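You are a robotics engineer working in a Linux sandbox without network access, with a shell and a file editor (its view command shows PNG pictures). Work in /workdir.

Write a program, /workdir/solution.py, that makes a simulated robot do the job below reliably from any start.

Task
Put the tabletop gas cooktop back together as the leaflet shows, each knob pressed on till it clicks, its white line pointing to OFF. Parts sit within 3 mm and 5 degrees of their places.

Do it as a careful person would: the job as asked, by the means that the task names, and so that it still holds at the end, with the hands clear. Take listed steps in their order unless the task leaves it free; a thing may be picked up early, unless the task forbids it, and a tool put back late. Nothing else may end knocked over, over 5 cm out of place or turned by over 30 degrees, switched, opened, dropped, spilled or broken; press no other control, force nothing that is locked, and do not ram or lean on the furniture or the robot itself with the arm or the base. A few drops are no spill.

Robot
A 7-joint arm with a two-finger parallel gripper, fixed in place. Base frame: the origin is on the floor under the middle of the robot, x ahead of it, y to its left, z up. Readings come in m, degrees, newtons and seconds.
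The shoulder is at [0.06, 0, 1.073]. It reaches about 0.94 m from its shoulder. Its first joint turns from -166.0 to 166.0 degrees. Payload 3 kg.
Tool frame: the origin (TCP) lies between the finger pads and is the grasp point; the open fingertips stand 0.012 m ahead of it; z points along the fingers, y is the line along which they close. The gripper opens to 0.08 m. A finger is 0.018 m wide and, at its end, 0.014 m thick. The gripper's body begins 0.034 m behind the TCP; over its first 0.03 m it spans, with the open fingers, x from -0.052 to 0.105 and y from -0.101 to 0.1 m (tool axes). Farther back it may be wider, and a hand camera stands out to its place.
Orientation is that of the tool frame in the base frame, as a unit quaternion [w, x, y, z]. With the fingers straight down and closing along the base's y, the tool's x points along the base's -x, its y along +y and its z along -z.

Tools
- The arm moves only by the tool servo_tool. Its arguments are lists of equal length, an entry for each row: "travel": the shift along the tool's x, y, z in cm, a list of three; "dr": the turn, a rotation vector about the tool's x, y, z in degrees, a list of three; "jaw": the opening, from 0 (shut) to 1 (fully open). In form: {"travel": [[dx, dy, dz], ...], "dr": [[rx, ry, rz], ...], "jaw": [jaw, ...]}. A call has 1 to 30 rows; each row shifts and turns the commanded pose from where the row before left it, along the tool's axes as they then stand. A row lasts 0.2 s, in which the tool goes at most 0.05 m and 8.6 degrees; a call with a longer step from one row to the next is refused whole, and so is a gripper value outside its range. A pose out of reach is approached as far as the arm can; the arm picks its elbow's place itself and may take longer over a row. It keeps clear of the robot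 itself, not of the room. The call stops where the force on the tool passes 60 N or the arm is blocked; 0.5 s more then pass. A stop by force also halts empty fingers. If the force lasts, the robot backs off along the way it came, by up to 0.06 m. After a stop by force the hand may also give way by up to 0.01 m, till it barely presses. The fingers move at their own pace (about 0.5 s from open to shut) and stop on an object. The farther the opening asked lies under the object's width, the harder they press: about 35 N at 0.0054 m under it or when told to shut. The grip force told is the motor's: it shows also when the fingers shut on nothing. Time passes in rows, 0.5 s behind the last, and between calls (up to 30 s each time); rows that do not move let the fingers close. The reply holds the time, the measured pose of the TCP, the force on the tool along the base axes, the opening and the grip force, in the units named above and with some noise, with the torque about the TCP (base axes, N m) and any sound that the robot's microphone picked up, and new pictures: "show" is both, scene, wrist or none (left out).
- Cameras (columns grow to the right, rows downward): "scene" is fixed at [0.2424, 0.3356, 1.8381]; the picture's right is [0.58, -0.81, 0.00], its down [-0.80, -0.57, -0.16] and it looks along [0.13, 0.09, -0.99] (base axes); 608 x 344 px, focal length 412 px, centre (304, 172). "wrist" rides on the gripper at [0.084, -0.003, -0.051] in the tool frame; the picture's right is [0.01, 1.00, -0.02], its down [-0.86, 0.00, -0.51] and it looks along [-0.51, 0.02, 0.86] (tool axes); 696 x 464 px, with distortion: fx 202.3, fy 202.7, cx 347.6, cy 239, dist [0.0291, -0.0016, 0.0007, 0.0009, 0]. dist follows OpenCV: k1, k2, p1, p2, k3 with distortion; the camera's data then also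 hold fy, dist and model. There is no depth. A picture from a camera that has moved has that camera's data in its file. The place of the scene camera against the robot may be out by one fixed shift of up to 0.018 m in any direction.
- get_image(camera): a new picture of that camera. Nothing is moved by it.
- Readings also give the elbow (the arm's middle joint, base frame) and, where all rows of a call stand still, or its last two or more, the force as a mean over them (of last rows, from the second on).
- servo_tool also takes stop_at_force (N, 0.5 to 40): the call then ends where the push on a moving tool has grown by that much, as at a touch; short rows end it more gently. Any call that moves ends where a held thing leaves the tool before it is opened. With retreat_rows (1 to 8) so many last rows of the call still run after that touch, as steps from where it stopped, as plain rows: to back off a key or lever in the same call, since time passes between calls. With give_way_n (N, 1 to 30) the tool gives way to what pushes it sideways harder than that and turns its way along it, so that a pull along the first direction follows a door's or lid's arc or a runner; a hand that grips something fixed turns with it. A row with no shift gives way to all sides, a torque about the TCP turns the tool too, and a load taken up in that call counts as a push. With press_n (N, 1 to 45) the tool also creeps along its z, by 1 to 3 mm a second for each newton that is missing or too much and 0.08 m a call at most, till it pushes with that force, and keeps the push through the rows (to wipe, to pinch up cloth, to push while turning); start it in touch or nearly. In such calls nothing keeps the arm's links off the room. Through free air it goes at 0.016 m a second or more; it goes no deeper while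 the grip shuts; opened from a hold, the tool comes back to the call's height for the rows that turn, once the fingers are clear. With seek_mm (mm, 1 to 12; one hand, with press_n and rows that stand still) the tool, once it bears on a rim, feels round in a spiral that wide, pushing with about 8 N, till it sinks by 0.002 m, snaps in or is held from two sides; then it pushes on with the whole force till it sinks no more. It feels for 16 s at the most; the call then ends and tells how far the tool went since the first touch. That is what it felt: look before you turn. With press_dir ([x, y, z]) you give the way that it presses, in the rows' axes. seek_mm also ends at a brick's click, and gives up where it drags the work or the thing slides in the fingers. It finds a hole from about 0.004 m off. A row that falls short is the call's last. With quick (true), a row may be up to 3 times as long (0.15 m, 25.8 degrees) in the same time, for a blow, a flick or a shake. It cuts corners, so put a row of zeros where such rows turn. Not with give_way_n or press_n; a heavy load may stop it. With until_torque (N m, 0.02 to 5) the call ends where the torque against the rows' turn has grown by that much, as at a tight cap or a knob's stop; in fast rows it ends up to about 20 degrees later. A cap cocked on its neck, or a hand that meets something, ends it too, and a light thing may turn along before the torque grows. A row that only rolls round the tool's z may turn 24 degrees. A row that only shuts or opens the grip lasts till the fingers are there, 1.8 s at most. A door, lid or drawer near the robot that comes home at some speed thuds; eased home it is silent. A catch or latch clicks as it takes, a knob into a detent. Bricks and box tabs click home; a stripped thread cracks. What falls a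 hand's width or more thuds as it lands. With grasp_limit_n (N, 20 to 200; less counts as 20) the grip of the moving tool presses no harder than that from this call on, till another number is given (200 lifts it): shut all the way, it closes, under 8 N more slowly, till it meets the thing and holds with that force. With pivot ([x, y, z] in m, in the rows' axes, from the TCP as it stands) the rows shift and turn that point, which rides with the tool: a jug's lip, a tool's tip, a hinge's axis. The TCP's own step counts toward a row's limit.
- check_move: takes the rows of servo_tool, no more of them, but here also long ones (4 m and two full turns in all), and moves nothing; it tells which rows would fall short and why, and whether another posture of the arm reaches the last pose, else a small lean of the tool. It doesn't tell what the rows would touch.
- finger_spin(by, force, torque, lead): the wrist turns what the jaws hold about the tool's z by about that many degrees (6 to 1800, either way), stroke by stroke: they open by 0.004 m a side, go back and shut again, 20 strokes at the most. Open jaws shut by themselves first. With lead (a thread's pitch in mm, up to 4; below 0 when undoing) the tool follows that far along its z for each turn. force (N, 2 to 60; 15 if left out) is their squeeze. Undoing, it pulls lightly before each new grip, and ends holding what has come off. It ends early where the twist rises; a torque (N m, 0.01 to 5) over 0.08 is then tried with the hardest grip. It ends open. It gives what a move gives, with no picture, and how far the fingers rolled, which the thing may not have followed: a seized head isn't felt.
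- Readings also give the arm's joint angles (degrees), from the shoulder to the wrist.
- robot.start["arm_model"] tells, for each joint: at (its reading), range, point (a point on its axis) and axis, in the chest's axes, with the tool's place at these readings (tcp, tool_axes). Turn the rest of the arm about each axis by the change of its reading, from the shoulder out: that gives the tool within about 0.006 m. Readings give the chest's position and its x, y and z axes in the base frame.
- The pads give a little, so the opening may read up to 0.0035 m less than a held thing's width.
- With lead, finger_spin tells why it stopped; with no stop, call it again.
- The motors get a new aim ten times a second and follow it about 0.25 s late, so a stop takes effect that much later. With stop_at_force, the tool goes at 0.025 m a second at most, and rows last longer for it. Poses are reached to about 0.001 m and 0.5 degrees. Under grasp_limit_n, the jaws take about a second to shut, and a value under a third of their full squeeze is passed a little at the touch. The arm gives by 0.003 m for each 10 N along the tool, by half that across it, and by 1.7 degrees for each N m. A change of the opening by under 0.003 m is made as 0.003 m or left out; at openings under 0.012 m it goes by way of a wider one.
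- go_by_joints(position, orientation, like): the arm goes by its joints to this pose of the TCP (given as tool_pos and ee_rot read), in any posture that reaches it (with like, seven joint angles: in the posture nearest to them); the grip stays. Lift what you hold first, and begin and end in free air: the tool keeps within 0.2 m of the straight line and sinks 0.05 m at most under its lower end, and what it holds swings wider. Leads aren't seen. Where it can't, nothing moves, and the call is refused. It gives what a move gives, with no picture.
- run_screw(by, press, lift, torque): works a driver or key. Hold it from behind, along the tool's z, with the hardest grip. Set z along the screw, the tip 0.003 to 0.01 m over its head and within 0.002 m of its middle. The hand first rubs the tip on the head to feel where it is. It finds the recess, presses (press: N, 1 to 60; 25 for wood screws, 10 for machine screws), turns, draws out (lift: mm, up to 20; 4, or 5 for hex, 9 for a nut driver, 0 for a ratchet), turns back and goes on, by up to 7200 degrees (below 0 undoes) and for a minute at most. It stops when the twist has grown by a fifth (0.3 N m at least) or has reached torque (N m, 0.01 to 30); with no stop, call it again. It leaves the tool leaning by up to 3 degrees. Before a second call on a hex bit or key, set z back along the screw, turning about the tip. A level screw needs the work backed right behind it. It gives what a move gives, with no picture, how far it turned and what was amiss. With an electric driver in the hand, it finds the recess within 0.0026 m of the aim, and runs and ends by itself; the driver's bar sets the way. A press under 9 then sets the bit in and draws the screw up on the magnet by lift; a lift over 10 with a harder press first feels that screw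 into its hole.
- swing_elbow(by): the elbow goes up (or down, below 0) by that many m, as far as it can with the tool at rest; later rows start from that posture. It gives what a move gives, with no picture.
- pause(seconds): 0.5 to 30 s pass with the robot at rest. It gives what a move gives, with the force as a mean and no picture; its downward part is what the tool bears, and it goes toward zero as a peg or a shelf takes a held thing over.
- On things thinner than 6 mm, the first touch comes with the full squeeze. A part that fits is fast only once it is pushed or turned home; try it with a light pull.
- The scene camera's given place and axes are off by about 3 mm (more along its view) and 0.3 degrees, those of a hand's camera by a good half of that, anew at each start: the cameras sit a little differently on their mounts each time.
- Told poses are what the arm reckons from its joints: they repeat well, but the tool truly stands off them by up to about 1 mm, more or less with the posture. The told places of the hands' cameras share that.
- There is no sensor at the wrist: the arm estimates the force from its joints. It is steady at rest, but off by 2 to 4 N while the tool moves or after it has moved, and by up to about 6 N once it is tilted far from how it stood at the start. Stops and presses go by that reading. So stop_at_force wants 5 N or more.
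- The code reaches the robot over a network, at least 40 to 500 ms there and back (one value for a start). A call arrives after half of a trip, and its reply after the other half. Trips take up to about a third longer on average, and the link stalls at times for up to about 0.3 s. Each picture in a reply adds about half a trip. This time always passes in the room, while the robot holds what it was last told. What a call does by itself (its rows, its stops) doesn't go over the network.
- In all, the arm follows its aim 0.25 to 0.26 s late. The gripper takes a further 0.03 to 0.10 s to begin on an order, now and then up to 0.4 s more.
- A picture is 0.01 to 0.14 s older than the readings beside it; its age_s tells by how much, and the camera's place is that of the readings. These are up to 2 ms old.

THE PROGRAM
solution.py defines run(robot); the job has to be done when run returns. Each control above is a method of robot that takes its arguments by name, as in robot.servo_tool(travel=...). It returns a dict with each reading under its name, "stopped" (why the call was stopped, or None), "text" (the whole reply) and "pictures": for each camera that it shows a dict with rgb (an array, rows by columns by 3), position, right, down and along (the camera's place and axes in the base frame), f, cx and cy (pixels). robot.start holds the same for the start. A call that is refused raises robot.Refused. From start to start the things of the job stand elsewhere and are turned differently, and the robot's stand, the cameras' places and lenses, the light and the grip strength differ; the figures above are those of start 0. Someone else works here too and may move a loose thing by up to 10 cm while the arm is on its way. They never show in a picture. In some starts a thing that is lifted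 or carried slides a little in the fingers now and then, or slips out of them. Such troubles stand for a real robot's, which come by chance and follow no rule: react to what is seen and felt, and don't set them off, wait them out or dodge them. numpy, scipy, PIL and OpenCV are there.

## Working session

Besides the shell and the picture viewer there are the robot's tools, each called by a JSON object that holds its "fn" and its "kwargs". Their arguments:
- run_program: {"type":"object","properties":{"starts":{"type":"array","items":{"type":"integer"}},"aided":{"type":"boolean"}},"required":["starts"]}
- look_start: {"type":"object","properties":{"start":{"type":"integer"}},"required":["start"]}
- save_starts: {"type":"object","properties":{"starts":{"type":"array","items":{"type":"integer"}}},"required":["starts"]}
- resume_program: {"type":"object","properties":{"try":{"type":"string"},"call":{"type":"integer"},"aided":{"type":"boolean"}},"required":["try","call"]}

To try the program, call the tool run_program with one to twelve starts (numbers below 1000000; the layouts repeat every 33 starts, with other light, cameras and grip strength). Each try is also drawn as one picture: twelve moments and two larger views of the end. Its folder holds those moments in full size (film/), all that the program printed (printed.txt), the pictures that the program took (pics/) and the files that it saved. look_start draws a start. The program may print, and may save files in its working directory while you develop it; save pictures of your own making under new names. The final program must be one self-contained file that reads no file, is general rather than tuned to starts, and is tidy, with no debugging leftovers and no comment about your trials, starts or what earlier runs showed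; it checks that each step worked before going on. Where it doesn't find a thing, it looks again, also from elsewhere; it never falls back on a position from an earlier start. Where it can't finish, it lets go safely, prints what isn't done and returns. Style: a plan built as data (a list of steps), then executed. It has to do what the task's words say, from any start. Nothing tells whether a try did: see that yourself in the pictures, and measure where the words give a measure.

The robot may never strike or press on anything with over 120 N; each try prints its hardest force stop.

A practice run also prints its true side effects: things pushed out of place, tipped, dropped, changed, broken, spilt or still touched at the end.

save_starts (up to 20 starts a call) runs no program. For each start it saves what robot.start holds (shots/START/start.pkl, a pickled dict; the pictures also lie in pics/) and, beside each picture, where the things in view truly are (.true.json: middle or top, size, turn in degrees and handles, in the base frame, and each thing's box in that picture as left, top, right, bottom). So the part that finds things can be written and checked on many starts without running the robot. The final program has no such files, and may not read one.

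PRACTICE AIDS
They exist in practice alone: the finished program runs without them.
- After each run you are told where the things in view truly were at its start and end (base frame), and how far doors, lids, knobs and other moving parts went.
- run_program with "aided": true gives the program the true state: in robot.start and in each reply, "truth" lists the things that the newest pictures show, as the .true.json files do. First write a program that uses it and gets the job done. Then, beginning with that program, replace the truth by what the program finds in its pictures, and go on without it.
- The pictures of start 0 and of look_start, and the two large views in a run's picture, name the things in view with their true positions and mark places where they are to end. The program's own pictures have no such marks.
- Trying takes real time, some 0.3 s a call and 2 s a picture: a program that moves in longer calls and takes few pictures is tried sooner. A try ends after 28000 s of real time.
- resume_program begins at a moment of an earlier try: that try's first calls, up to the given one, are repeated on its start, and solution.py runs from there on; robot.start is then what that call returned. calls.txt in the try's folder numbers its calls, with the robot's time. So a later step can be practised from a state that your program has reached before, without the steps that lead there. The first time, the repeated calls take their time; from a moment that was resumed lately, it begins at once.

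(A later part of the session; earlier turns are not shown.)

View /tmp/a.png

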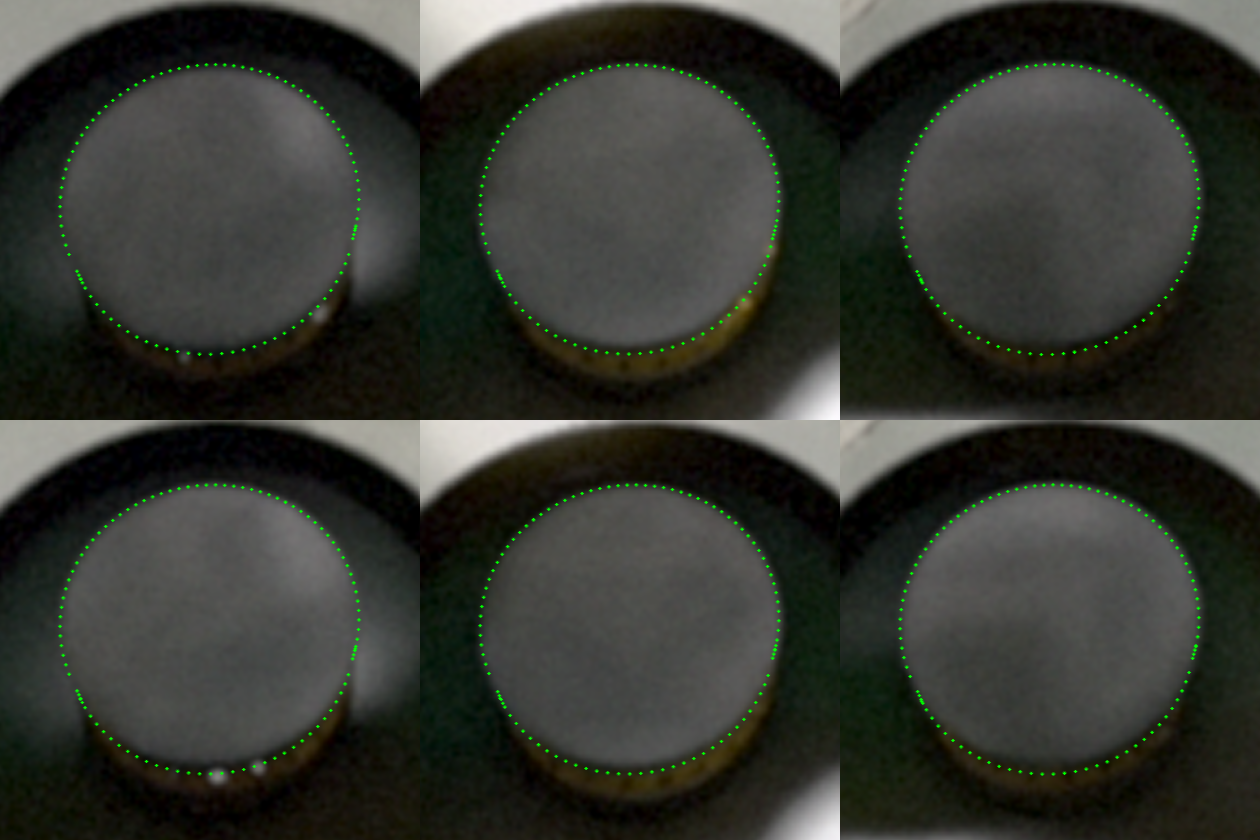

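```bash
cd /workdir && ls && wc -l src/*.py && cat build.sh && cat src/e_job.py
```

```text
build.sh
dev
pics
runs
shots
solution.py
src
start0
  318 src/a_geometry.py
  310 src/b_vision.py
  229 src/c_world.py
  163 src/d_arm.py
  816 src/e_job.py
 1836 total
#!/bin/bash
cd /workdir; cat src/[a-e]_*.py > dev/sol.py
cat dev/sol.py dev/harness.py > dev/solh.py
if [ "$1" = final ]; then cp dev/sol.py solution.py; else sed "s/^_DROP=0/_DROP=${1:-0}/" dev/solh.py > solution.py; fi

# ---------------------------------------------------------------------------- grasps

@dataclass
class Grasp:
    tool: np.ndarray        # the tool in the part's frame
    width: float            # of the part between the fingers
    cost: float
    fits: bool              # whether the part can be fitted in this grasp, or only set down
    rib: tuple = None       # the (middle, normal, thickness) of a flat piece that the fingers close on

    @property
    def opening(self):
        return min(self.width + 13, OPEN)

    def outcome(self, in_hand, width):
        """How a part sits in the hand once the fingers have closed to a width; None if they missed it."""
        if self.rib and abs(width - self.rib[2] + 0.5) < 2.5:
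            middle, normal = apply(in_hand, self.rib[0]), in_hand[:3, :3] @ self.rib[1]
            axis = np.cross(normal, (0, np.sign(normal[1]), 0))
            squared = turned(in_hand, unit(axis) * np.degrees(np.arcsin(np.linalg.norm(axis))), middle)
            return shifted(squared, (0, -middle[1], 0))
        return in_hand if abs(width - self.width + 0.5) < (2.5 if self.fits else self.width / 2) else None


PITCHES = (0, 10, -10, 20, -20, 30, -30, 40, -40, 48, -48)


def pinch(tips, heading, pitch):
    """A tool pose at which the fingers' lowest corners close at the place `tips`."""
    sine, cosine = np.sin(np.radians(pitch)), np.cos(np.radians(pitch))
    tcp = tips + UP * (FINGERTIPS * cosine + 9 * abs(sine)) - direction(heading) * 3 * sine
    return hand_frame(tcp, heading, pitch)


@functools.lru_cache(maxsize=None)
def grasps(shape):
    """Ways to take an upright part."""
    found = []

    def add(place, tips, heading, width, cost=0.0, fitting_pitch=-1, roll=0, rib=None):
        for pitch in PITCHES:
            tool = pinch(place + UP * tips, heading, pitch)
            tool = turned(tool, direction(heading) * roll, place + UP * (tips + 6))
            found.append(Grasp(tool, width, cost + (pitch / 20) ** 2 + abs(pitch) / 20 + abs(roll) / 3,
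                               abs(pitch) <= fitting_pitch, rib))

    middle = np.zeros(3)
    if shape.kind == "bowl":
        for angle, side in itertools.product(range(0, 360, 15), (90, -90)):
            add(direction(angle) * (shape.radius - 1.5), 5.5, angle + side, 3, fitting_pitch=30)
    elif shape.kind in ("head", "cap"):
        for heading in range(0, 360, 15):
            add(middle, 6.5, heading, 2 * shape.radius, fitting_pitch=20)
    elif shape.kind == "support":
        for angle, back in itertools.product((45, 135, 225, 315), (180, 0)):
            inner, outer = (direction(angle) * r for r in (0.7 * shape.radius - 15, shape.radius - 10))
            add(inner, 40, angle + back, 7, fitting_pitch=45)
            add(outer, 38, angle + back, 7, cost=3, fitting_pitch=45)
            for skew in (-36, -18, 18, 36):
                add(outer, 38, angle + back + skew, 7 + abs(skew) / 2.2, cost=4 + abs(skew) / 4,
                    rib=(outer + UP * 45, direction(angle + 90), 7))
    else:
        bar = (UP * 19, direction(0), 13)
        for heading in (90, 270):
            add(middle, 12.5, heading, 13, fitting_pitch=10, rib=bar)
            for end in (-10, 10):
                add(direction(90) * end, 12.5, heading, 13, cost=3, rib=bar)
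        for heading in range(0, 360, 15):
            add(middle, 1.5, heading, 34, cost=3)
            across = np.abs(direction(heading)[:2])
            for roll in (0, 11, -11, 22, -22):
                add(middle, 13 + abs(roll) / 6, heading, min(across @ (31.5, 13), 33),
                    cost=1 + 6 * across.prod(), roll=roll, rib=bar)
    return found


def rim_grasps(part):
    """Ways to take an overturned part across its rim; the best let the hand turn it back farthest."""
    shape, found = part.shape, []
    base = frame(shape.hub, tilt=(180, 0, 0))
    if lean(part.pose) < 150:
        base = inverse(part.pose) @ frame(apply(part.pose, shape.hub), bearing(part.pose[:, 2]))
    for heading, pitch in itertools.product(range(0, 360, 15), PITCHES):
        tool = base @ pinch(-UP * (8 if shape is KNOB else 4.3), heading, pitch)
        left = min(lean(hand_frame((0, 0, 0), 0, p) @ inverse(tool)) for p in (40, -48))
        found.append(Grasp(tool, 2 * shape.radius, left / 2 + 30 * abs(tool[2, 1]), False))
    return found


# ---------------------------------------------------------------------------- the plan

@dataclass
class Step:
    name: str
    shape: Shape
    seat: tuple             # of the part's foot, in the cooktop's frame
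    entry: float            # the height over the seat at which the part begins to engage
    on: Shape = None        # the part that it has to be centred on, if not the cooktop's own fitting
    play: float = 0.6       # how far off the middle of that it may be aimed
    clicks: bool = False


PLAN = [
    Step("large drip bowl", LARGE_BOWL, (*LARGE_BURNER, 0), 16),
    Step("small drip bowl", SMALL_BOWL, (*SMALL_BURNER, 0), 16),
    Step("large burner head", LARGE_HEAD, (*LARGE_BURNER, 7), 9),
    Step("small burner head", SMALL_HEAD, (*SMALL_BURNER, 7), 9),
    Step("large burner cap", LARGE_CAP, (*LARGE_BURNER, 21.2), 7, on=LARGE_HEAD),
    Step("small burner cap", SMALL_CAP, (*SMALL_BURNER, 21.2), 7, on=SMALL_HEAD),
    Step("large pan support", LARGE_SUPPORT, (*LARGE_BURNER, 0), 18, on=LARGE_BOWL, play=1.5),
    Step("small pan support", SMALL_SUPPORT, (*SMALL_BURNER, 0), 18, on=SMALL_BOWL, play=1.5),
    Step("left knob", KNOB, (*LEFT_STEM, 2.2), 13, clicks=True),
    Step("right knob", KNOB, (*RIGHT_STEM, 2.2), 13, clicks=True),
]
LAST_LOOK = [step for step in PLAN if step.shape.kind == "support"]     # these lie loosely on top
ATTEMPTS = 12
VANTAGES = [(0, -100, 230, 0), (0, -130, 210, 40), (0, -130, 210, -40), (0, -170, 170, 0)]   # x, y, z, turn
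LEDGES = np.array([frame((x, -68, 0), 90) for x in (-160, -110, 110, 160)])     # the camera can dip there
SEEN = 0.6                  # the agreement from which a fit is believed


# ---------------------------------------------------------------------------- the job

class Job:
    def __init__(self, robot):
        self.arm = Arm(robot)
        self.cooktop = None
        self.leaflets = []      # the poses in which the leaflet may stand
        self.parts = []
        self.doubted = []       # finds that a closer look or the hand didn't bear out
        self.bound_for = self.arm.pose
        self.failed = []        # where the hand was bound for when trouble came
        self.vantages = itertools.cycle(VANTAGES)
        self.held = None        # the part in the fingers
        self.in_hand = None     # its pose in the tool frame
        self.as_taken = None    # that pose when the fingers closed
        self.grip = 0.0         # and their opening then

    # ------------------------------------------------------------------ what is where

    def bodies(self, *without):
        """The cooktop and the parts that lie on it or about it, as (shape, pose) pairs."""
        fixed = [(shape, self.cooktop @ pose) for shape, pose in [(HOUSING, frame()), *FITTINGS.members]]
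        return fixed + [(p.shape, p.pose) for p in self.parts if p not in without and p is not self.held]

    def loose_parts(self, *without):
        return [p for p in self.parts if not p.fitted and p not in without]

    def relief(self, *without):
        return Relief(self.cooktop, self.leaflets, self.bodies(*without))

    def assembly(self):
        return Assembly(FITTINGS.members + [(p.shape, inverse(self.cooktop) @ p.pose)
                                            for p in self.parts if p.fitted])

    def wanted(self, shape):
        """How many parts of a shape aren't accounted for."""
        return sum(s.shape is shape for s in PLAN) - sum(p.shape is shape for p in self.parts)

    def search(self, sights, half, stale=()):
        """Takes up the missing parts that show around the centres of (view, centre) pairs.

        The `stale` parts stay where they were last seen unless they show clearly.
        """
        self.parts = [p for p in self.parts if p not in stale]
        relief, others, found = self.relief(), self.bodies(), []
        in_bowls = [apply(p.pose, direction(angle) * 0.65 * p.shape.radius)      # black on black
                    for p in self.parts if p.shape.kind == "bowl" and p.fitted for angle in range(0, 360, 30)]
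        in_bowls = [(place, view) for view, centre in sights for place in in_bowls
                    if np.linalg.norm(place - centre) < half[0]]
        for shape in dict.fromkeys(s.shape for s in PLAN if self.wanted(s.shape)):
            plain = [(place, view) for view, centre in sights
                     for place in part_spots(shape, view, relief, centre, half, 4)]
            for spots, tilted in ((plain, False), (plain, True), (in_bowls, True)):
                if any(p.shape is shape and self.credit(p) > SEEN + 0.1 and self.vacant(p) for p in found):
                    break
                found += [part_at(shape, place, [view], relief, others, tilted) for place, view in spots]
        found += [Part(p.shape, p.pose, min(p.score, SEEN + 0.15)) for p in stale]
        for part in sorted(found, key=lambda p: -self.credit(p)):
            if part.score > SEEN - 0.15 and self.wanted(part.shape) and self.vacant(part):
                self.parts.append(part)

    def doubts(self, part):
        """How often such a find at this place has come to nothing."""
        return sum(p.shape is part.shape and gap(p.pose, part.pose) < 20 for p in self.doubted)

    def credit(self, part):
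        """A find's agreement, less what makes it unlikely."""
        against = off_board(part.pose, self.cooktop) + self.doubts(part)
        return part.score - min(lean(part.pose), 30) / 300 - 0.15 * against

    def vacant(self, part):
        """Whether no known loose part lies where this one seems to."""
        return all(gap(part.pose, p.pose) > 0.6 * min(part.shape.radius, p.shape.radius) + 8
                   for p in self.parts if not p.fitted)

    # ------------------------------------------------------------------ getting about

    def swept(self):
        """The points of the hand and its load, in the tool frame."""
        points = hand_points(max(self.arm.width, self.arm.opening))
        if self.held:
            points = np.vstack([points, apply(self.in_hand, self.held.shape.cloud[::3])])
        return points

    def travel(self, goal):
        """Goes up as far as needed, across and down to a pose."""
        start, points, relief, self.bound_for = self.arm.aim, self.swept(), self.relief(), goal
        middle = self.cooktop @ frame((0, -170, 0))
        front = [frame(middle[:3, 3] - p[:3, 3]) @ p for p in (start, goal)]
        routes = []
        for penalty, stops in ((0, []), (40, front[:1]), (40, front[1:]), (60, front)):
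            corners = [shifted(p, UP * (self.cooktop[2, 3] - p[2, 3])) for p in [start, *stops, goal]]
            poses = corners[:1] + [p for a, b in zip(corners, corners[1:]) for p in self.arm.path(a, b, 10)]
            cloud = np.array([apply(p, points) for p in poses])
            rise = max(14 - relief.headroom(cloud, 8), self.cooktop[2, 3] + 15 - cloud[..., 2].min())
            level = self.cooktop[2, 3] + rise
            corners = [shifted(p, UP * rise) for p in corners]
            corners[0][2, 3], corners[-1][2, 3] = max(level, start[2, 3]), max(level, goal[2, 3])
            if all(self.arm.slack(shifted(p, UP * rise)) > 1 for p in poses):
                routes.append((max(level, min(start[2, 3], goal[2, 3])) + penalty, corners))
                if level <= max(start[2, 3], goal[2, 3]) + 40:
                    break
        if not routes:
            raise Trouble("no clear way leads to the aim")
        for corner in min(routes, key=lambda r: r[0])[1]:
            if gap(corner, self.arm.aim) > 1.5 or angle_between(corner, self.arm.aim) > 1:
                self.arm.go(corner, 30 if self.held else 45)
        if gap(goal, self.arm.aim) > 1.5:
            self.arm.go(goal, 15, stop_at_force=12)

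    def failures(self, tool):
        """How often the hand has had trouble at about this pose."""
        return sum(gap(tool, pose) < 45 and angle_between(tool, pose) < 20 for pose in self.failed)

    def within_reach(self, pose):
        """The pose drawn toward the robot as far as it has to be."""
        while self.arm.slack(pose) < 15:
            pose = shifted(pose, -10 * direction(self.arm.azimuth(pose[:3, 3])))
        return pose

    def viewpoint(self, target, heading, elevation, distance, pitch=0.0):
        eye = target + distance * (UP * np.sin(np.radians(elevation))
                                   - direction(heading) * np.cos(np.radians(elevation)))
        pose = hand_frame((0, 0, 0), heading, pitch)
        return shifted(pose, eye - apply(pose, self.arm.camera[:3, 3]))

    def look_at(self, target, turn=0.0, distance=190.0):
        """A view of a place, from as near and as steep as the arm can manage."""
        relief, points, outward = self.relief(), hand_points(OPEN), self.arm.azimuth(target)
        self.arm.opening = OPEN
        for drawn, farther, swing, (elevation, pitch) in itertools.product(
                (False, True), (1, 1.25, 1.6, 2), (turn, turn / 2), ((65, 0), (52, 0), (45, 10), (38, 20))):
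            pose = self.viewpoint(target, outward + swing, elevation, distance * farther, pitch)
            pose = self.within_reach(pose) if drawn else pose
            if (self.arm.reaches(pose, 12) and self.failures(pose) < 2
                    and relief.headroom(apply(pose, points), 8) > 15):
                self.travel(pose)
                return self.arm.look()
        raise Trouble("the camera can't be brought to the place")

    # ------------------------------------------------------------------ finding things

    def find_cooktop(self):
        """Looks for the cooktop with the scene camera, then round about with the hand's."""
        arm = self.arm
        picture = arm.robot.get_image(camera="scene")["pictures"]["scene"]
        scene = View(picture, white_balance(picture))
        score, pose = find_cooktop(scene, arm.shoulder + (300, 0, 0), FITTINGS)
        hints = [pose] if score > 0.4 else []
        for azimuth in [arm.azimuth(hint[:3, 3]) for hint in hints] + [0, 45, 90, 20, -25, -70]:
            if arm.pose[2, 3] < arm.shoulder[2] - 100:
                arm.go(shifted(arm.pose, UP * (arm.shoulder[2] - arm.pose[2, 3])))
            arm.go(hand_frame(arm.shoulder + direction(azimuth) * 490 + UP * 40, azimuth), 45)
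< truncated lines 295-519 >
... in fits) < 0.75:
            fits += [fitted(start, (4, 1, 4, 0.4, 0.4, 0.4), 0.03)
                     for start in best_starts(shape, [unturned], shifts, view, 1.5, others)]
        if max(f[0] for f in fits) < 0.75:
            turns = [turned(unturned, tool[:3, 1] * a, tool[:3, 3]) for a in range(-42, 43, 6)]
            fits += [fitted(start, (6, 1, 6, 4, 10, 4), 2 * doubt)
                     for start in best_starts(shape, turns, shifts, view, 1.5, others)]
        score, pose = max(fits, key=lambda f: f[0])
        if score > SEEN - 0.2:
            self.in_hand = inverse(tool) @ pose
        return view

    # ------------------------------------------------------------------ putting down

    def tool_over(self, goal, height):
        """The pose of the tool at which the held part is at a height over a goal."""
        return shifted(goal, UP * height) @ inverse(self.in_hand)

    def miss(self, goal):
        """How far the held part is beside, and how far over, a goal."""
        error = (self.arm.pose @ self.in_hand - goal)[:3, 3]
        return np.hypot(*error[:2]), error[2]

    def release(self):
        """Lets go and rises. A part that clings to a finger is taken back down and rocked off."""
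        arm, low = self.arm, self.arm.aim
        self.held.pose = arm.pose @ self.in_hand
        for clung in (False, True, True):
            if clung:
                arm.feel(low)
            arm.set_opening(self.grip + 7)
            if clung:
                points, relief = hand_points(arm.opening), self.relief()
                rocked = [low @ frame(tilt=(0, angle, 0)) for angle in (15, -15, -8, 8)]
                arm.feel(min(rocked, key=lambda pose: self.strain(pose, points, relief) > 12), 14)
                arm.move(low, 2)
            arm.go(shifted(low, UP * 35), 10)
            arm.set_opening(0)
            if not self.still_held():
                self.held = None
                return
        raise Trouble("it clings to a finger")

    def still_held(self):
        return self.arm.width > max(self.grip - 5, 1.5)

    def righted(self, part, relief):
        """A goal for an overturned part: so that it tips upright or else, half way there, on its rim."""
        points, best = hand_points(self.grip + 7), (np.inf, None)
        patch = grid(range(-33, 34, 3), range(-33, 34, 3), [1])
        ledges = [p for p in self.cooktop @ LEDGES if relief.headroom(apply(p, patch)) > 0]
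        for rest, pitch in itertools.product(self.rests(part) + ledges, range(-48, 55, 3)):
            goal = hand_frame((0, 0, 0), bearing(rest[:, 0]), pitch) @ self.in_hand
            goal = relief.rested(part.shape, shifted(goal, rest[:3, 3] - apply(goal, part.shape.middle)))
            cost = min(max(lean(goal), 12) / 3, 18 + abs(lean(goal) - 90) / 2) + abs(pitch) / 50
            if cost < best[0]:
                cost += self.strain(self.tool_over(goal, 0), points, relief)
            if cost < best[0] and lean(goal) > 54:      # it will have to be taken again, from its top's side
                hub, top = apply(goal, part.shape.hub) + UP * 8, bearing(goal[:, 2])
                tools = hand_frame(hub, top, -40), hand_frame(hub, top + 180, 40)
                cost += min(15, *(self.strain(tool, points, relief) for tool in tools))
            best = min(best, (cost, goal), key=lambda b: b[0])
        return best[1]

    def set_down(self):
        """Puts the held part on a free place, or else back where it was."""
        part, relief = self.held, self.relief()
        if part.overturned:
            goal = self.righted(part, relief)
        else:
            goal = self.best_goal(self.rests(part), self.in_hand, self.grip + 7, relief)[1]
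        goal = part.pose if goal is None else goal
        self.travel(self.tool_over(goal, 25))
        self.check_hold()
        self.arm.go(self.tool_over(goal, 8), 10, stop_at_force=12)
        self.arm.feel(self.tool_over(goal, -5))
        self.release()
        if 25 < lean(goal) < 75:
            tipped_to = goal[:3, 3] - direction(bearing(goal[:, 2])) * part.shape.radius / 2
            part.pose = relief.rested(part.shape, frame(tipped_to))

    def under(self, step):
        return [p for p in self.parts if p.fitted and p.shape is step.on]

    def aim(self, step, seat, view):
        """The seat, moved toward where a view shows the thing that the part goes into or round."""
        under = self.under(step)
        others = [(p.shape, view.tool @ self.in_hand if p is self.held else p.pose)
                  for p in self.parts if p not in under] + [(HOUSING, self.cooktop)]
        shape, pose = (step.on, under[0].pose) if under else (FITTINGS, self.cooktop)
        seen = fit([shape], pose, [view], (1, 1, 0.01, 0.01, 0.01, 0.01), others, reaches=(4, 3, 2, 1.5))
        off = (apply(seen, (0, 0, 0) if under else step.seat) - seat[:3, 3]) * (1, 1, 0)
        return shifted(seat, unit(off) * max(0.0, np.linalg.norm(off) - step.play))

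    def place(self, step):
        """Brings the held part over its seat, lowers it in and lets go."""
        arm = self.arm
        seat = goal = self.best_goal(self.seats(step), self.in_hand, self.grip + 7, self.relief())[1]
        if seat is None:
            raise Trouble("it can't be fitted as it is held")
        self.travel(self.tool_over(goal, step.entry + 22))
        self.check_hold()
        for _ in range(4):
            arm.go(self.tool_over(goal, step.entry + 5), 8, stop_at_force=12)
            goal = self.aim(step, seat, self.check_hold())
            if self.miss(goal)[0] < 2.5:
                arm.go(self.tool_over(goal, step.entry + 2), 4, stop_at_force=12)
                if self.press_home(goal) if step.clicks else self.lower(goal):
                    self.release()
                    return
        raise Trouble("it doesn't go into its seat")

    def lower(self, goal):
        """Lowers the held part till it all but rests, centres it, and tells whether it went in."""
        for _ in range(3):
            self.arm.feel(self.tool_over(goal, 0.5))
            beside, over = self.miss(goal)
            if over > 3 or beside < 0.6:
                break
            self.arm.trim(0.6)
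        return over <= 3

    def bear_on_skirt(self):
        """Takes a knob on its stem again, lower, so that the fingers can't skid down it under a push."""
        arm, pose = self.arm, self.arm.pose @ self.in_hand
        arm.set_opening(self.grip + 5)
        arm.move(shifted(arm.aim, -UP * 12), 1, stop_at_force=6)
        arm.set_opening(0)
        self.in_hand = self.as_taken = inverse(arm.pose) @ pose

    def press_home(self, goal):
        """Puts the held knob on its stem and presses, a little harder each time, till it clicks."""
        arm, clicks, free = self.arm, self.arm.clicks, self.arm.push
        arm.feel(self.tool_over(goal, 0))
        if self.miss(goal)[1] > 5:
            arm.servo([arm.aim] * 3, press_n=10, seek_mm=3)
            arm.trim(1)
        on_stem = self.miss(goal)[1] < 5
        if on_stem and arm.clicks == clicks:
            self.bear_on_skirt()
        while on_stem and arm.clicks == clicks and arm.push < 56 and gap(arm.aim, arm.pose) < 40:
            if arm.move(shifted(arm.aim, -UP * (3 if arm.push - free < 38 else 1.5)), 1.6):
                break
        arm.move(shifted(arm.aim, UP * (arm.pose - arm.aim)[2, 3]), 5)
        return arm.clicks > clicks or on_stem and arm.feel(shifted(arm.aim, UP * 8), 6)

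    # ------------------------------------------------------------------ checking

    def seen_cooktop(self, views):
        """The pose of the cooktop in views; the known one where they don't show it well."""
        shapes = [self.assembly(), HOUSING]
        others = [(p.shape, p.pose) for p in self.loose_parts()]

        def score(pose):
            return np.mean([agreement(shape, pose, views, others) for shape in shapes])

        def fitted(start):
            return fit(shapes, start, views, (5, 5, 0.01, 0.01, 0.01, 2), others,
                       reaches=(8, 6, 4, 3, 2, 1.5))

        pose = fitted(self.cooktop)
        if score(pose) < 0.4:
            found = find_cooktop(views[-1], self.cooktop[:3, 3], shapes[0], self.cooktop[2:3, 3])[1]
            pose = fitted(shifted(found, UP * (self.cooktop - found)[2, 3]))
        return pose if score(pose) > max(score(self.cooktop) + 0.05, 0.4) else self.cooktop

    def shift_cooktop(self, pose):
        for part in self.parts:
            if part.fitted:
                part.pose = pose @ inverse(self.cooktop) @ part.pose
        self.cooktop = pose

    def follow_cooktop(self, view, allowed):
        """Measures the cooktop anew where a view shows it shifted by more than is allowed."""
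        pose = self.seen_cooktop([view])
        if max(gap(pose, self.cooktop), 2.5 * angle_between(pose, self.cooktop)) > allowed:
            self.shift_cooktop(pose)
            self.shift_cooktop(self.seen_cooktop(self.views_all_round()))

    def sits(self, step, part, views):
        """Whether views show a part flat in its seat and turned right; if so, its pose is noted."""
        shape, others = part.shape, self.bodies(part)
        seat = min(self.seats(step), key=lambda s: angle_between(s, part.pose))
        flat = fit([shape], seat, views, (2, 2, 0.01, 0.01, 0.01, 3), others, reaches=(4, 3, 2, 1.5))
        free = fit([shape], flat, views, LYING, others)
        score, free_score = (agreement(shape, pose, views, others) for pose in (flat, free))
        if lean(free) < 3 and gap(free, flat) < 2.5:
            score = max(score, free_score)
        needed = max(SEEN - 0.05 * (1 + len(views)), free_score - 0.12)
        if score < needed or gap(flat, seat) > 4.5 or angle_between(flat, seat) > 4:
            return False
        if shape is KNOB and stripe_contrast(flat, views) < stripe_contrast(flat @ frame(yaw=180), views):
            return False
        part.pose, part.score = flat, score
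        return True

    def confirm(self, step, part):
        """Looks whether a part sits in its place, from other sides if in doubt."""
        views, part.fitted = [], None
        for turn, allowed in ((0, 3), (60, 1.5), (-60, 3)):
            views.append(self.look_at(apply(self.cooktop, step.seat), turn, 140 + part.shape.radius))
            self.follow_cooktop(views[-1], allowed)
            if self.sits(step, part, views):
                part.fitted = step
                return
        if not step.clicks:
            raise Trouble("it doesn't sit in its place")
        part.fitted = step      # pulling it off again could lift the cooktop
        print(f"{step.name}: it has clicked, but isn't seen to sit right")

    # ------------------------------------------------------------------ the steps

    def prepare(self):
        self.find_cooktop()
        self.calibrate()
        self.survey()
        if sum(self.credit(part) > SEEN for part in self.parts) < len(PLAN):
            self.survey()

    def make_room(self, hemmed_in):
        """Moves the nearest loose part away from one that the hand can't get at."""
        def space(other):
            return gap(other.pose, hemmed_in.pose) - other.shape.radius - hemmed_in.shape.radius

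        for other in sorted((p for p in self.loose_parts(hemmed_in) if space(p) < 50), key=space):
            part, views = self.locate(other.shape, other.pose)
            grasp = self.choose_grasp(part)[0]
            if grasp:
                self.pick(part, grasp, views)
                self.set_down()
                hemmed_in.visits = 0
                return
        raise Trouble("the hand can't get at it")

    def install(self, step):
        """Takes a part and fits it, setting it down on the way where it needs a better grasp."""
        if self.held:
            self.set_down()
            self.follow_cooktop(self.look_at(apply(self.cooktop, step.seat)), 1)
        for detour in (8, 8, 14, 100):
            part, views = self.locate(step.shape, self.cooktop @ frame(step.seat))
            grasp, fits = self.choose_grasp(part, self.seats(step), detour)
            if grasp is None:
                self.make_room(part)
                continue
            self.pick(part, grasp, views)
            if fits:
                self.place(step)
                self.confirm(step, part)
                return
            self.set_down()
        raise Trouble("no grasp lets it be fitted")

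    def ensure(self, step):
        """Does a step or, where it has been done, looks whether it still holds."""
        part = next((p for p in self.parts if p.fitted is step), None)
        if part:
            self.confirm(step, part)
        else:
            self.install(step)

    def recover(self):
        """Frees the hand after trouble, and notes where a part that has slipped out went."""
        arm = self.arm
        self.failed.append(self.bound_for)
        if gap(arm.aim, arm.pose) > 2.5:
            arm.move(arm.pose, 5)
        if self.held:
            arm.set_opening(0)
            if not self.still_held():
                part, self.held = self.held, None
                part.pose = self.relief(part).rested(part.shape, arm.pose @ self.in_hand)
        if self.cooktop is not None and arm.pose[2, 3] < self.cooktop[2, 3] + 80:
            arm.move(shifted(arm.pose, UP * 30), 8, stop_at_force=15)

    def attempt(self, name, action, *arguments):
        """Does something, anew after each trouble, and tells whether it worked."""
        for number in range(ATTEMPTS):
            try:
                if number:
                    self.recover()
                action(*arguments)
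                return True
            except (Trouble, self.arm.robot.Refused) as trouble:
                print(f"{name}: {trouble}")
        return False

    def open_steps(self):
        return [step for step in PLAN if not any(p.fitted is step for p in self.parts)]

    def empty_hand(self):
        if self.held:
            self.set_down()

    def withdraw(self):
        """Puts down what is still held, if need be right under the hand, and takes the hand clear."""
        arm = self.arm
        if not self.attempt("putting it down", self.empty_hand):
            arm.move(shifted(arm.pose, -UP * 200), 5, stop_at_force=8)
            arm.set_opening(self.grip + 14)
            self.held = None
        if self.cooktop is not None:
            self.travel(self.within_reach(hand_frame(apply(self.cooktop, (0, -200, 230)),
                                                     bearing(self.cooktop[:, 1]))))


def run(robot):
    job = Job(robot)
    try:
        if job.attempt("finding the cooktop", job.prepare):
            for step in PLAN + LAST_LOOK:
                if not job.attempt(step.name, job.ensure, step):
                    break
    finally:
        job.attempt("withdrawing", job.withdraw)
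        for step in job.open_steps():
            print(f"not done: {step.name}")
```

```bash
cd /workdir && sed -n 278,520p src/e_job.py
```

```text
            seen_twice = any(gap(pose, hint) < 45 and angle_between(pose, hint) < 4 for hint in hints)
            if score > (0.3 if seen_twice else 0.55):
                self.cooktop, self.leaflets = pose, find_leaflet([], pose)
                return
        raise Trouble("the cooktop isn't to be seen")

    def views_all_round(self):
        target, back = apply(self.cooktop, (0, -25, 0)), bearing(self.cooktop[:, 1])
        self.arm.opening, views = OPEN, []
        for turn, elevation, distance, pitch in ((0, 42, 230, 22), (-70, 68, 220, 0), (70, 68, 220, 0),
                                                 (165, 92, 200, -28)):
            self.travel(self.within_reach(self.viewpoint(target, back + turn, elevation, distance, pitch)))
            views.append(self.arm.look())
        return views

    def calibrate(self):
        """Measures the cooktop from all round, and with it how the camera truly sits on the hand."""
        views = self.views_all_round()
        steps = np.arange(-12, 13, 1.5)
        start = best_starts(FITTINGS, [self.cooktop @ frame((0, 0, z)) for z in (-6, 0, 6)],
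                            grid(steps, steps, [0]), views[1], 1.5)[0]
        pose = fit([FITTINGS, HOUSING], start, views, LEVEL, reaches=(7, 6, 5, 4, 3, 2), camera_spread=MOUNT)
        if agreement(FITTINGS, pose, views) < 0.36:
            raise Trouble("the cooktop looks different from near")
        self.cooktop = pose
        pose = shifted(pose, UP * (self.feel_plate() - pose[2, 3]))
        self.cooktop = fit([FITTINGS], pose, views, (20, 20, 0.1, 0.01, 0.01, 10),
                           reaches=(4, 3, 2, 2, 1.5, 1.5), camera_spread=MOUNT)
        self.arm.correction = inverse(views[0].told) @ views[0].camera

    def feel_plate(self):
        """The height of the plate, felt with the fingertips."""
        pose = hand_frame(apply(self.cooktop, (0, -50, FINGERTIPS + 9)), bearing(self.cooktop[:, 1]))
        self.arm.opening = 14
        self.travel(pose)
        if not self.arm.feel(shifted(pose, -UP * 19), 6):
            raise Trouble("the plate isn't felt where it is seen")
        return self.arm.pose[2, 3] - FINGERTIPS

    def survey(self):
        """Looks over the worktop for all loose parts, each time from other places."""
        aside, ahead, height, turn = next(self.vantages)
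        back, sights = bearing(self.cooktop[:, 1]), []
        on_the_left = apply(inverse(self.cooktop), self.arm.pose[:3, 3])[0] < 0
        self.arm.opening = OPEN
        for x in (-330, 0, 330) if on_the_left else (330, 0, -330):
            pose = hand_frame(apply(self.cooktop, (x + aside, ahead, height)), back + turn)
            self.travel(self.within_reach(pose))
            sights.append((self.arm.look(), apply(self.cooktop, (x * 1.15, -20, 0))))
        if len(self.leaflets) > 1:
            self.leaflets = find_leaflet([view for view, _ in sights], self.cooktop)
        self.search(sights, (210, 250), self.loose_parts())

    def refresh(self, view, target):
        """Checks the other loose parts in a view of one, and looks nearby for those that have gone."""
        for part in self.loose_parts(target):
            others = self.bodies(part)
            if gap(part.pose, view.camera) > 330 or trace(part.shape, part.pose, view, others).share < 0.7:
                continue
            if refine(part.shape, part.pose, [view], self.relief(part), others).score < SEEN - 0.15:
                self.search([(view, part.pose[:3, 3])], (130, 130), [part])

    def measure(self, part, views):
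        """Updates a loose part's pose from views of it, and tells whether they bear it out."""
        relief, others = self.relief(part), self.bodies(part)
        best = refine(part.shape, part.pose, views, relief, others)
        place = apply(part.pose, part.shape.middle)
        for tilted in (False, True):
            if best.score < 0.8:
                found = part_at(part.shape, place, views, relief, others, tilted)
                best = max(best, found, key=lambda p: p.score)
        if best.score < SEEN - 0.04 * min(self.doubts(part), 2):     # a find that keeps coming back
            return False
        turn, period = bearing((inverse(best.pose) @ part.pose)[:, 0]), part.shape.period or 1
        part.pose, part.score = best.pose @ frame(yaw=round(turn / period) * period), best.score
        return True

    def doubt(self, part):
        self.parts.remove(part)
        self.doubted.append(part)

    def locate(self, shape, near):
        """The loose part of a shape that is next to a pose, seen from close by, and the views of it."""
        def nearest():
            return min((p for p in self.loose_parts() if p.shape is shape),
                       key=lambda p: (p.visits > 1, gap(p.pose, near)), default=None)

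        if nearest() and nearest().visits > 2:
            self.doubt(nearest())
        if self.wanted(shape):
            self.survey()
        missing, distance, first = self.wanted(shape), 150 + shape.radius, nearest()
        for looks_left in (2, 1, 0):
            part = nearest()
            if not part or self.wanted(shape) > missing:
                break
            part.visits += 1
            turn = (0, -50, 40)[self.doubts(part) % 3]
            views = [self.look_at(part.pose[:3, 3], turn, distance)]
            seen = self.measure(part, views)
            if seen:
                self.refresh(views[0], part)
            if seen and lean(part.pose) > 3:
                views.append(self.look_at(part.pose[:3, 3], turn + 60, distance))
                seen = self.measure(part, views)
            if seen:
                return part, views
            self.doubt(part)
            if looks_left:
                self.search([(views[-1], first.pose[:3, 3])], (130, 130))
        raise Trouble("it isn't where it was seen")

    # ------------------------------------------------------------------ choosing a grasp

    def strain(self, tool, points, relief):
        """What speaks against a pose of the hand; infinite where it can't be taken."""
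        if not self.arm.reaches(tool):
            return np.inf
        room = relief.room(apply(tool, points))
        return ({8: 0, 5: 0.7, 3: 3, 1: 10, 0: np.inf}[room] + abs(self.arm.twist(tool)) / 120
                + (max(0.0, 25 - self.arm.slack(tool)) / 10) ** 2 + min(self.failures(tool), 4) ** 3 / 3)

    def seats(self, step):
        """The poses in which a step's part is in its place."""
        return [self.cooktop @ frame(step.seat, yaw) for yaw in range(0, 360, step.shape.period or 15)]

    def rests(self, part):
        """Poses on the board where a part can be set down: near the arm or, to turn it over, anywhere."""
        relief, reach = self.relief(part), part.shape.radius + 22
        disc = grid(np.arange(-reach, reach, 5), np.arange(-reach, reach, 5), [BOARD_LEVEL + 1])
        disc = disc[np.hypot(disc[:, 0], disc[:, 1]) < reach]
        spots = grid(np.arange(-400, 401, 20), np.arange(-180, 100, 10), [0])
        spots = spots[(np.abs(spots[:, :2] - BOARD_MIDDLE) < BOARD - part.shape.radius - 5).all(1)]
        free = [apply(self.cooktop, s + UP * BOARD_LEVEL) for s in spots
                if relief.headroom(apply(self.cooktop, disc + s)) > 0]
        free.sort(key=lambda s: np.linalg.norm(s - [self.arm.shoulder, part.pose[:3, 3]], axis=1) @ (1, 0.3))
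        chosen, back = free[:12:4], bearing(self.cooktop[:, 0])
        for spot in free if part.overturned else ():
            if all(np.linalg.norm(spot - other) > 110 for other in chosen):
                chosen.append(spot)
        return [frame(spot, back + yaw) for spot in chosen[:12] for yaw in range(0, 360, 30)]

    def best_goal(self, goals, in_hand, opening, relief):
        """The easiest of a part's goal poses for the way it is held, and its strain."""
        points, best = hand_points(opening), (np.inf, None)
        tools = [(goal, goal @ inverse(in_hand)) for goal in goals]
        for goal, tool in sorted(tools, key=lambda g: abs(self.arm.twist(g[1]))):
            if abs(self.arm.twist(tool)) / 120 < best[0]:
                best = min(best, (self.strain(tool, points, relief), goal), key=lambda b: b[0])
        return best

    def choose_grasp(self, part, seats=(), detour=0.0):
        """The easiest grasp, if any, and whether it leads to a seat or only to a better place to lie.

        Setting the part down on the way counts as so much strain as `detour`.
        """
        relief, options = self.relief(part), []
        for grasp in rim_grasps(part) if part.overturned else grasps(part.shape):
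            tool = part.pose @ grasp.tool
            if self.arm.reaches(tool):
                points = hand_points(grasp.opening)
                cost = grasp.cost + self.strain(tool, points, relief)
                if cost < np.inf and not part.shape.holds(apply(grasp.tool, points)).any():
                    options.append((cost, grasp))
        options.sort(key=lambda o: o[0])
        if options and part.overturned:
            return options[0][1], False
        best, rests = (np.inf, None, False), None
        for cost, grasp in options:
            if grasp.fits and cost < best[0]:
                strain = self.best_goal(seats, inverse(grasp.tool), grasp.opening, relief)[0]
                best = min(best, (cost + strain, grasp, True), key=lambda b: b[0])
        for cost, grasp in options:
            if cost + detour < best[0]:
                rests = rests or self.rests(part)
                strain = self.best_goal(rests, inverse(grasp.tool), grasp.opening, relief)[0]
                best = min(best, (cost + detour + strain, grasp, False), key=lambda b: b[0])
        return best[1:]

    # ------------------------------------------------------------------ picking up

    def pick(self, part, grasp, views):
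        """Takes a part, after a last look from just above it."""
        arm, planned = self.arm, part.pose
        arm.opening = grasp.opening
        self.travel(shifted(planned @ grasp.tool, UP * 28))
        view = arm.look()
        seen = self.measure(part, views + [view])
        ends = [part.pose @ frame(yaw=yaw) @ grasp.tool for yaw in (0, 180)]    # those of a knob look alike
        tool = min(ends, key=lambda pose: angle_between(pose, arm.aim))
        if not seen or gap(part.pose, planned) > 6 or angle_between(tool, arm.aim) > 25:
            raise Trouble("it has been moved")
        self.refresh(view, part)
        if self.relief(part).stuck(apply(tool, hand_points(grasp.opening))):
            raise Trouble("something has come in the way")
        arm.go(shifted(tool, UP * 22), 15, stop_at_force=12)
        touched = arm.move(tool, 3, stop_at_force=9)
        if gap(arm.pose, tool) > (2.5 if touched else 4):
            raise Trouble("the fingers didn't get down to it")
        arm.set_opening(0)
        self.in_hand = self.as_taken = grasp.outcome(inverse(arm.pose) @ part.pose, arm.width)
        if self.in_hand is None:
            arm.set_opening(grasp.opening)
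            raise Trouble("the fingers didn't close on it")
        self.held, self.grip, part.visits = part, arm.width, 0
        arm.go(shifted(arm.aim, UP * 25), 8)
        self.check_hold()

    def check_hold(self):
        """Measures how the part sits in the fingers now, and gives the view."""
        view, shape, others = self.arm.look(), self.held.shape, self.bodies()
        tool = view.tool
        expected = tool @ self.in_hand
        unturned = turned(expected, rotation_vector(tool @ self.as_taken @ inverse(expected)), tool[:3, 3])
        doubt = 0.03 if shape.kind in ("bowl", "support") else 0.15     # only their weight turns them

        def fitted(start, spread, handicap):
            pose = fit([shape], start, [view], spread, others, tool[:3, :3], tool[:3, 3])
            return agreement(shape, pose, [view], others) - handicap, pose

        fits = [fitted(unturned, (4, 1, 4, 0.4, 0.4, 0.4), 0), fitted(expected, (6, 1, 6, 4, 10, 4), doubt)]
        shifts = grid(np.arange(-14, 15, 1.5), [0], np.arange(-8, 15, 1.5)) @ tool[:3, :3].T
        if max(f[0] for f in fits) < 0.75:
            fits += [fitted(start, (4, 1, 4, 0.4, 0.4, 0.4), 0.03)
                     for start in best_starts(shape, [unturned], shifts, view, 1.5, others)]
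        if max(f[0] for f in fits) < 0.75:
            turns = [turned(unturned, tool[:3, 1] * a, tool[:3, 3]) for a in range(-42, 43, 6)]
            fits += [fitted(start, (6, 1, 6, 4, 10, 4), 2 * doubt)
                     for start in best_starts(shape, turns, shifts, view, 1.5, others)]
        score, pose = max(fits, key=lambda f: f[0])
        if score > SEEN - 0.2:
            self.in_hand = inverse(tool) @ pose
        return view

    # ------------------------------------------------------------------ putting down

    def tool_over(self, goal, height):
        """The pose of the tool at which the held part is at a height over a goal."""
        return shifted(goal, UP * height) @ inverse(self.in_hand)

    def miss(self, goal):
        """How far the held part is beside, and how far over, a goal."""
        error = (self.arm.pose @ self.in_hand - goal)[:3, 3]
```

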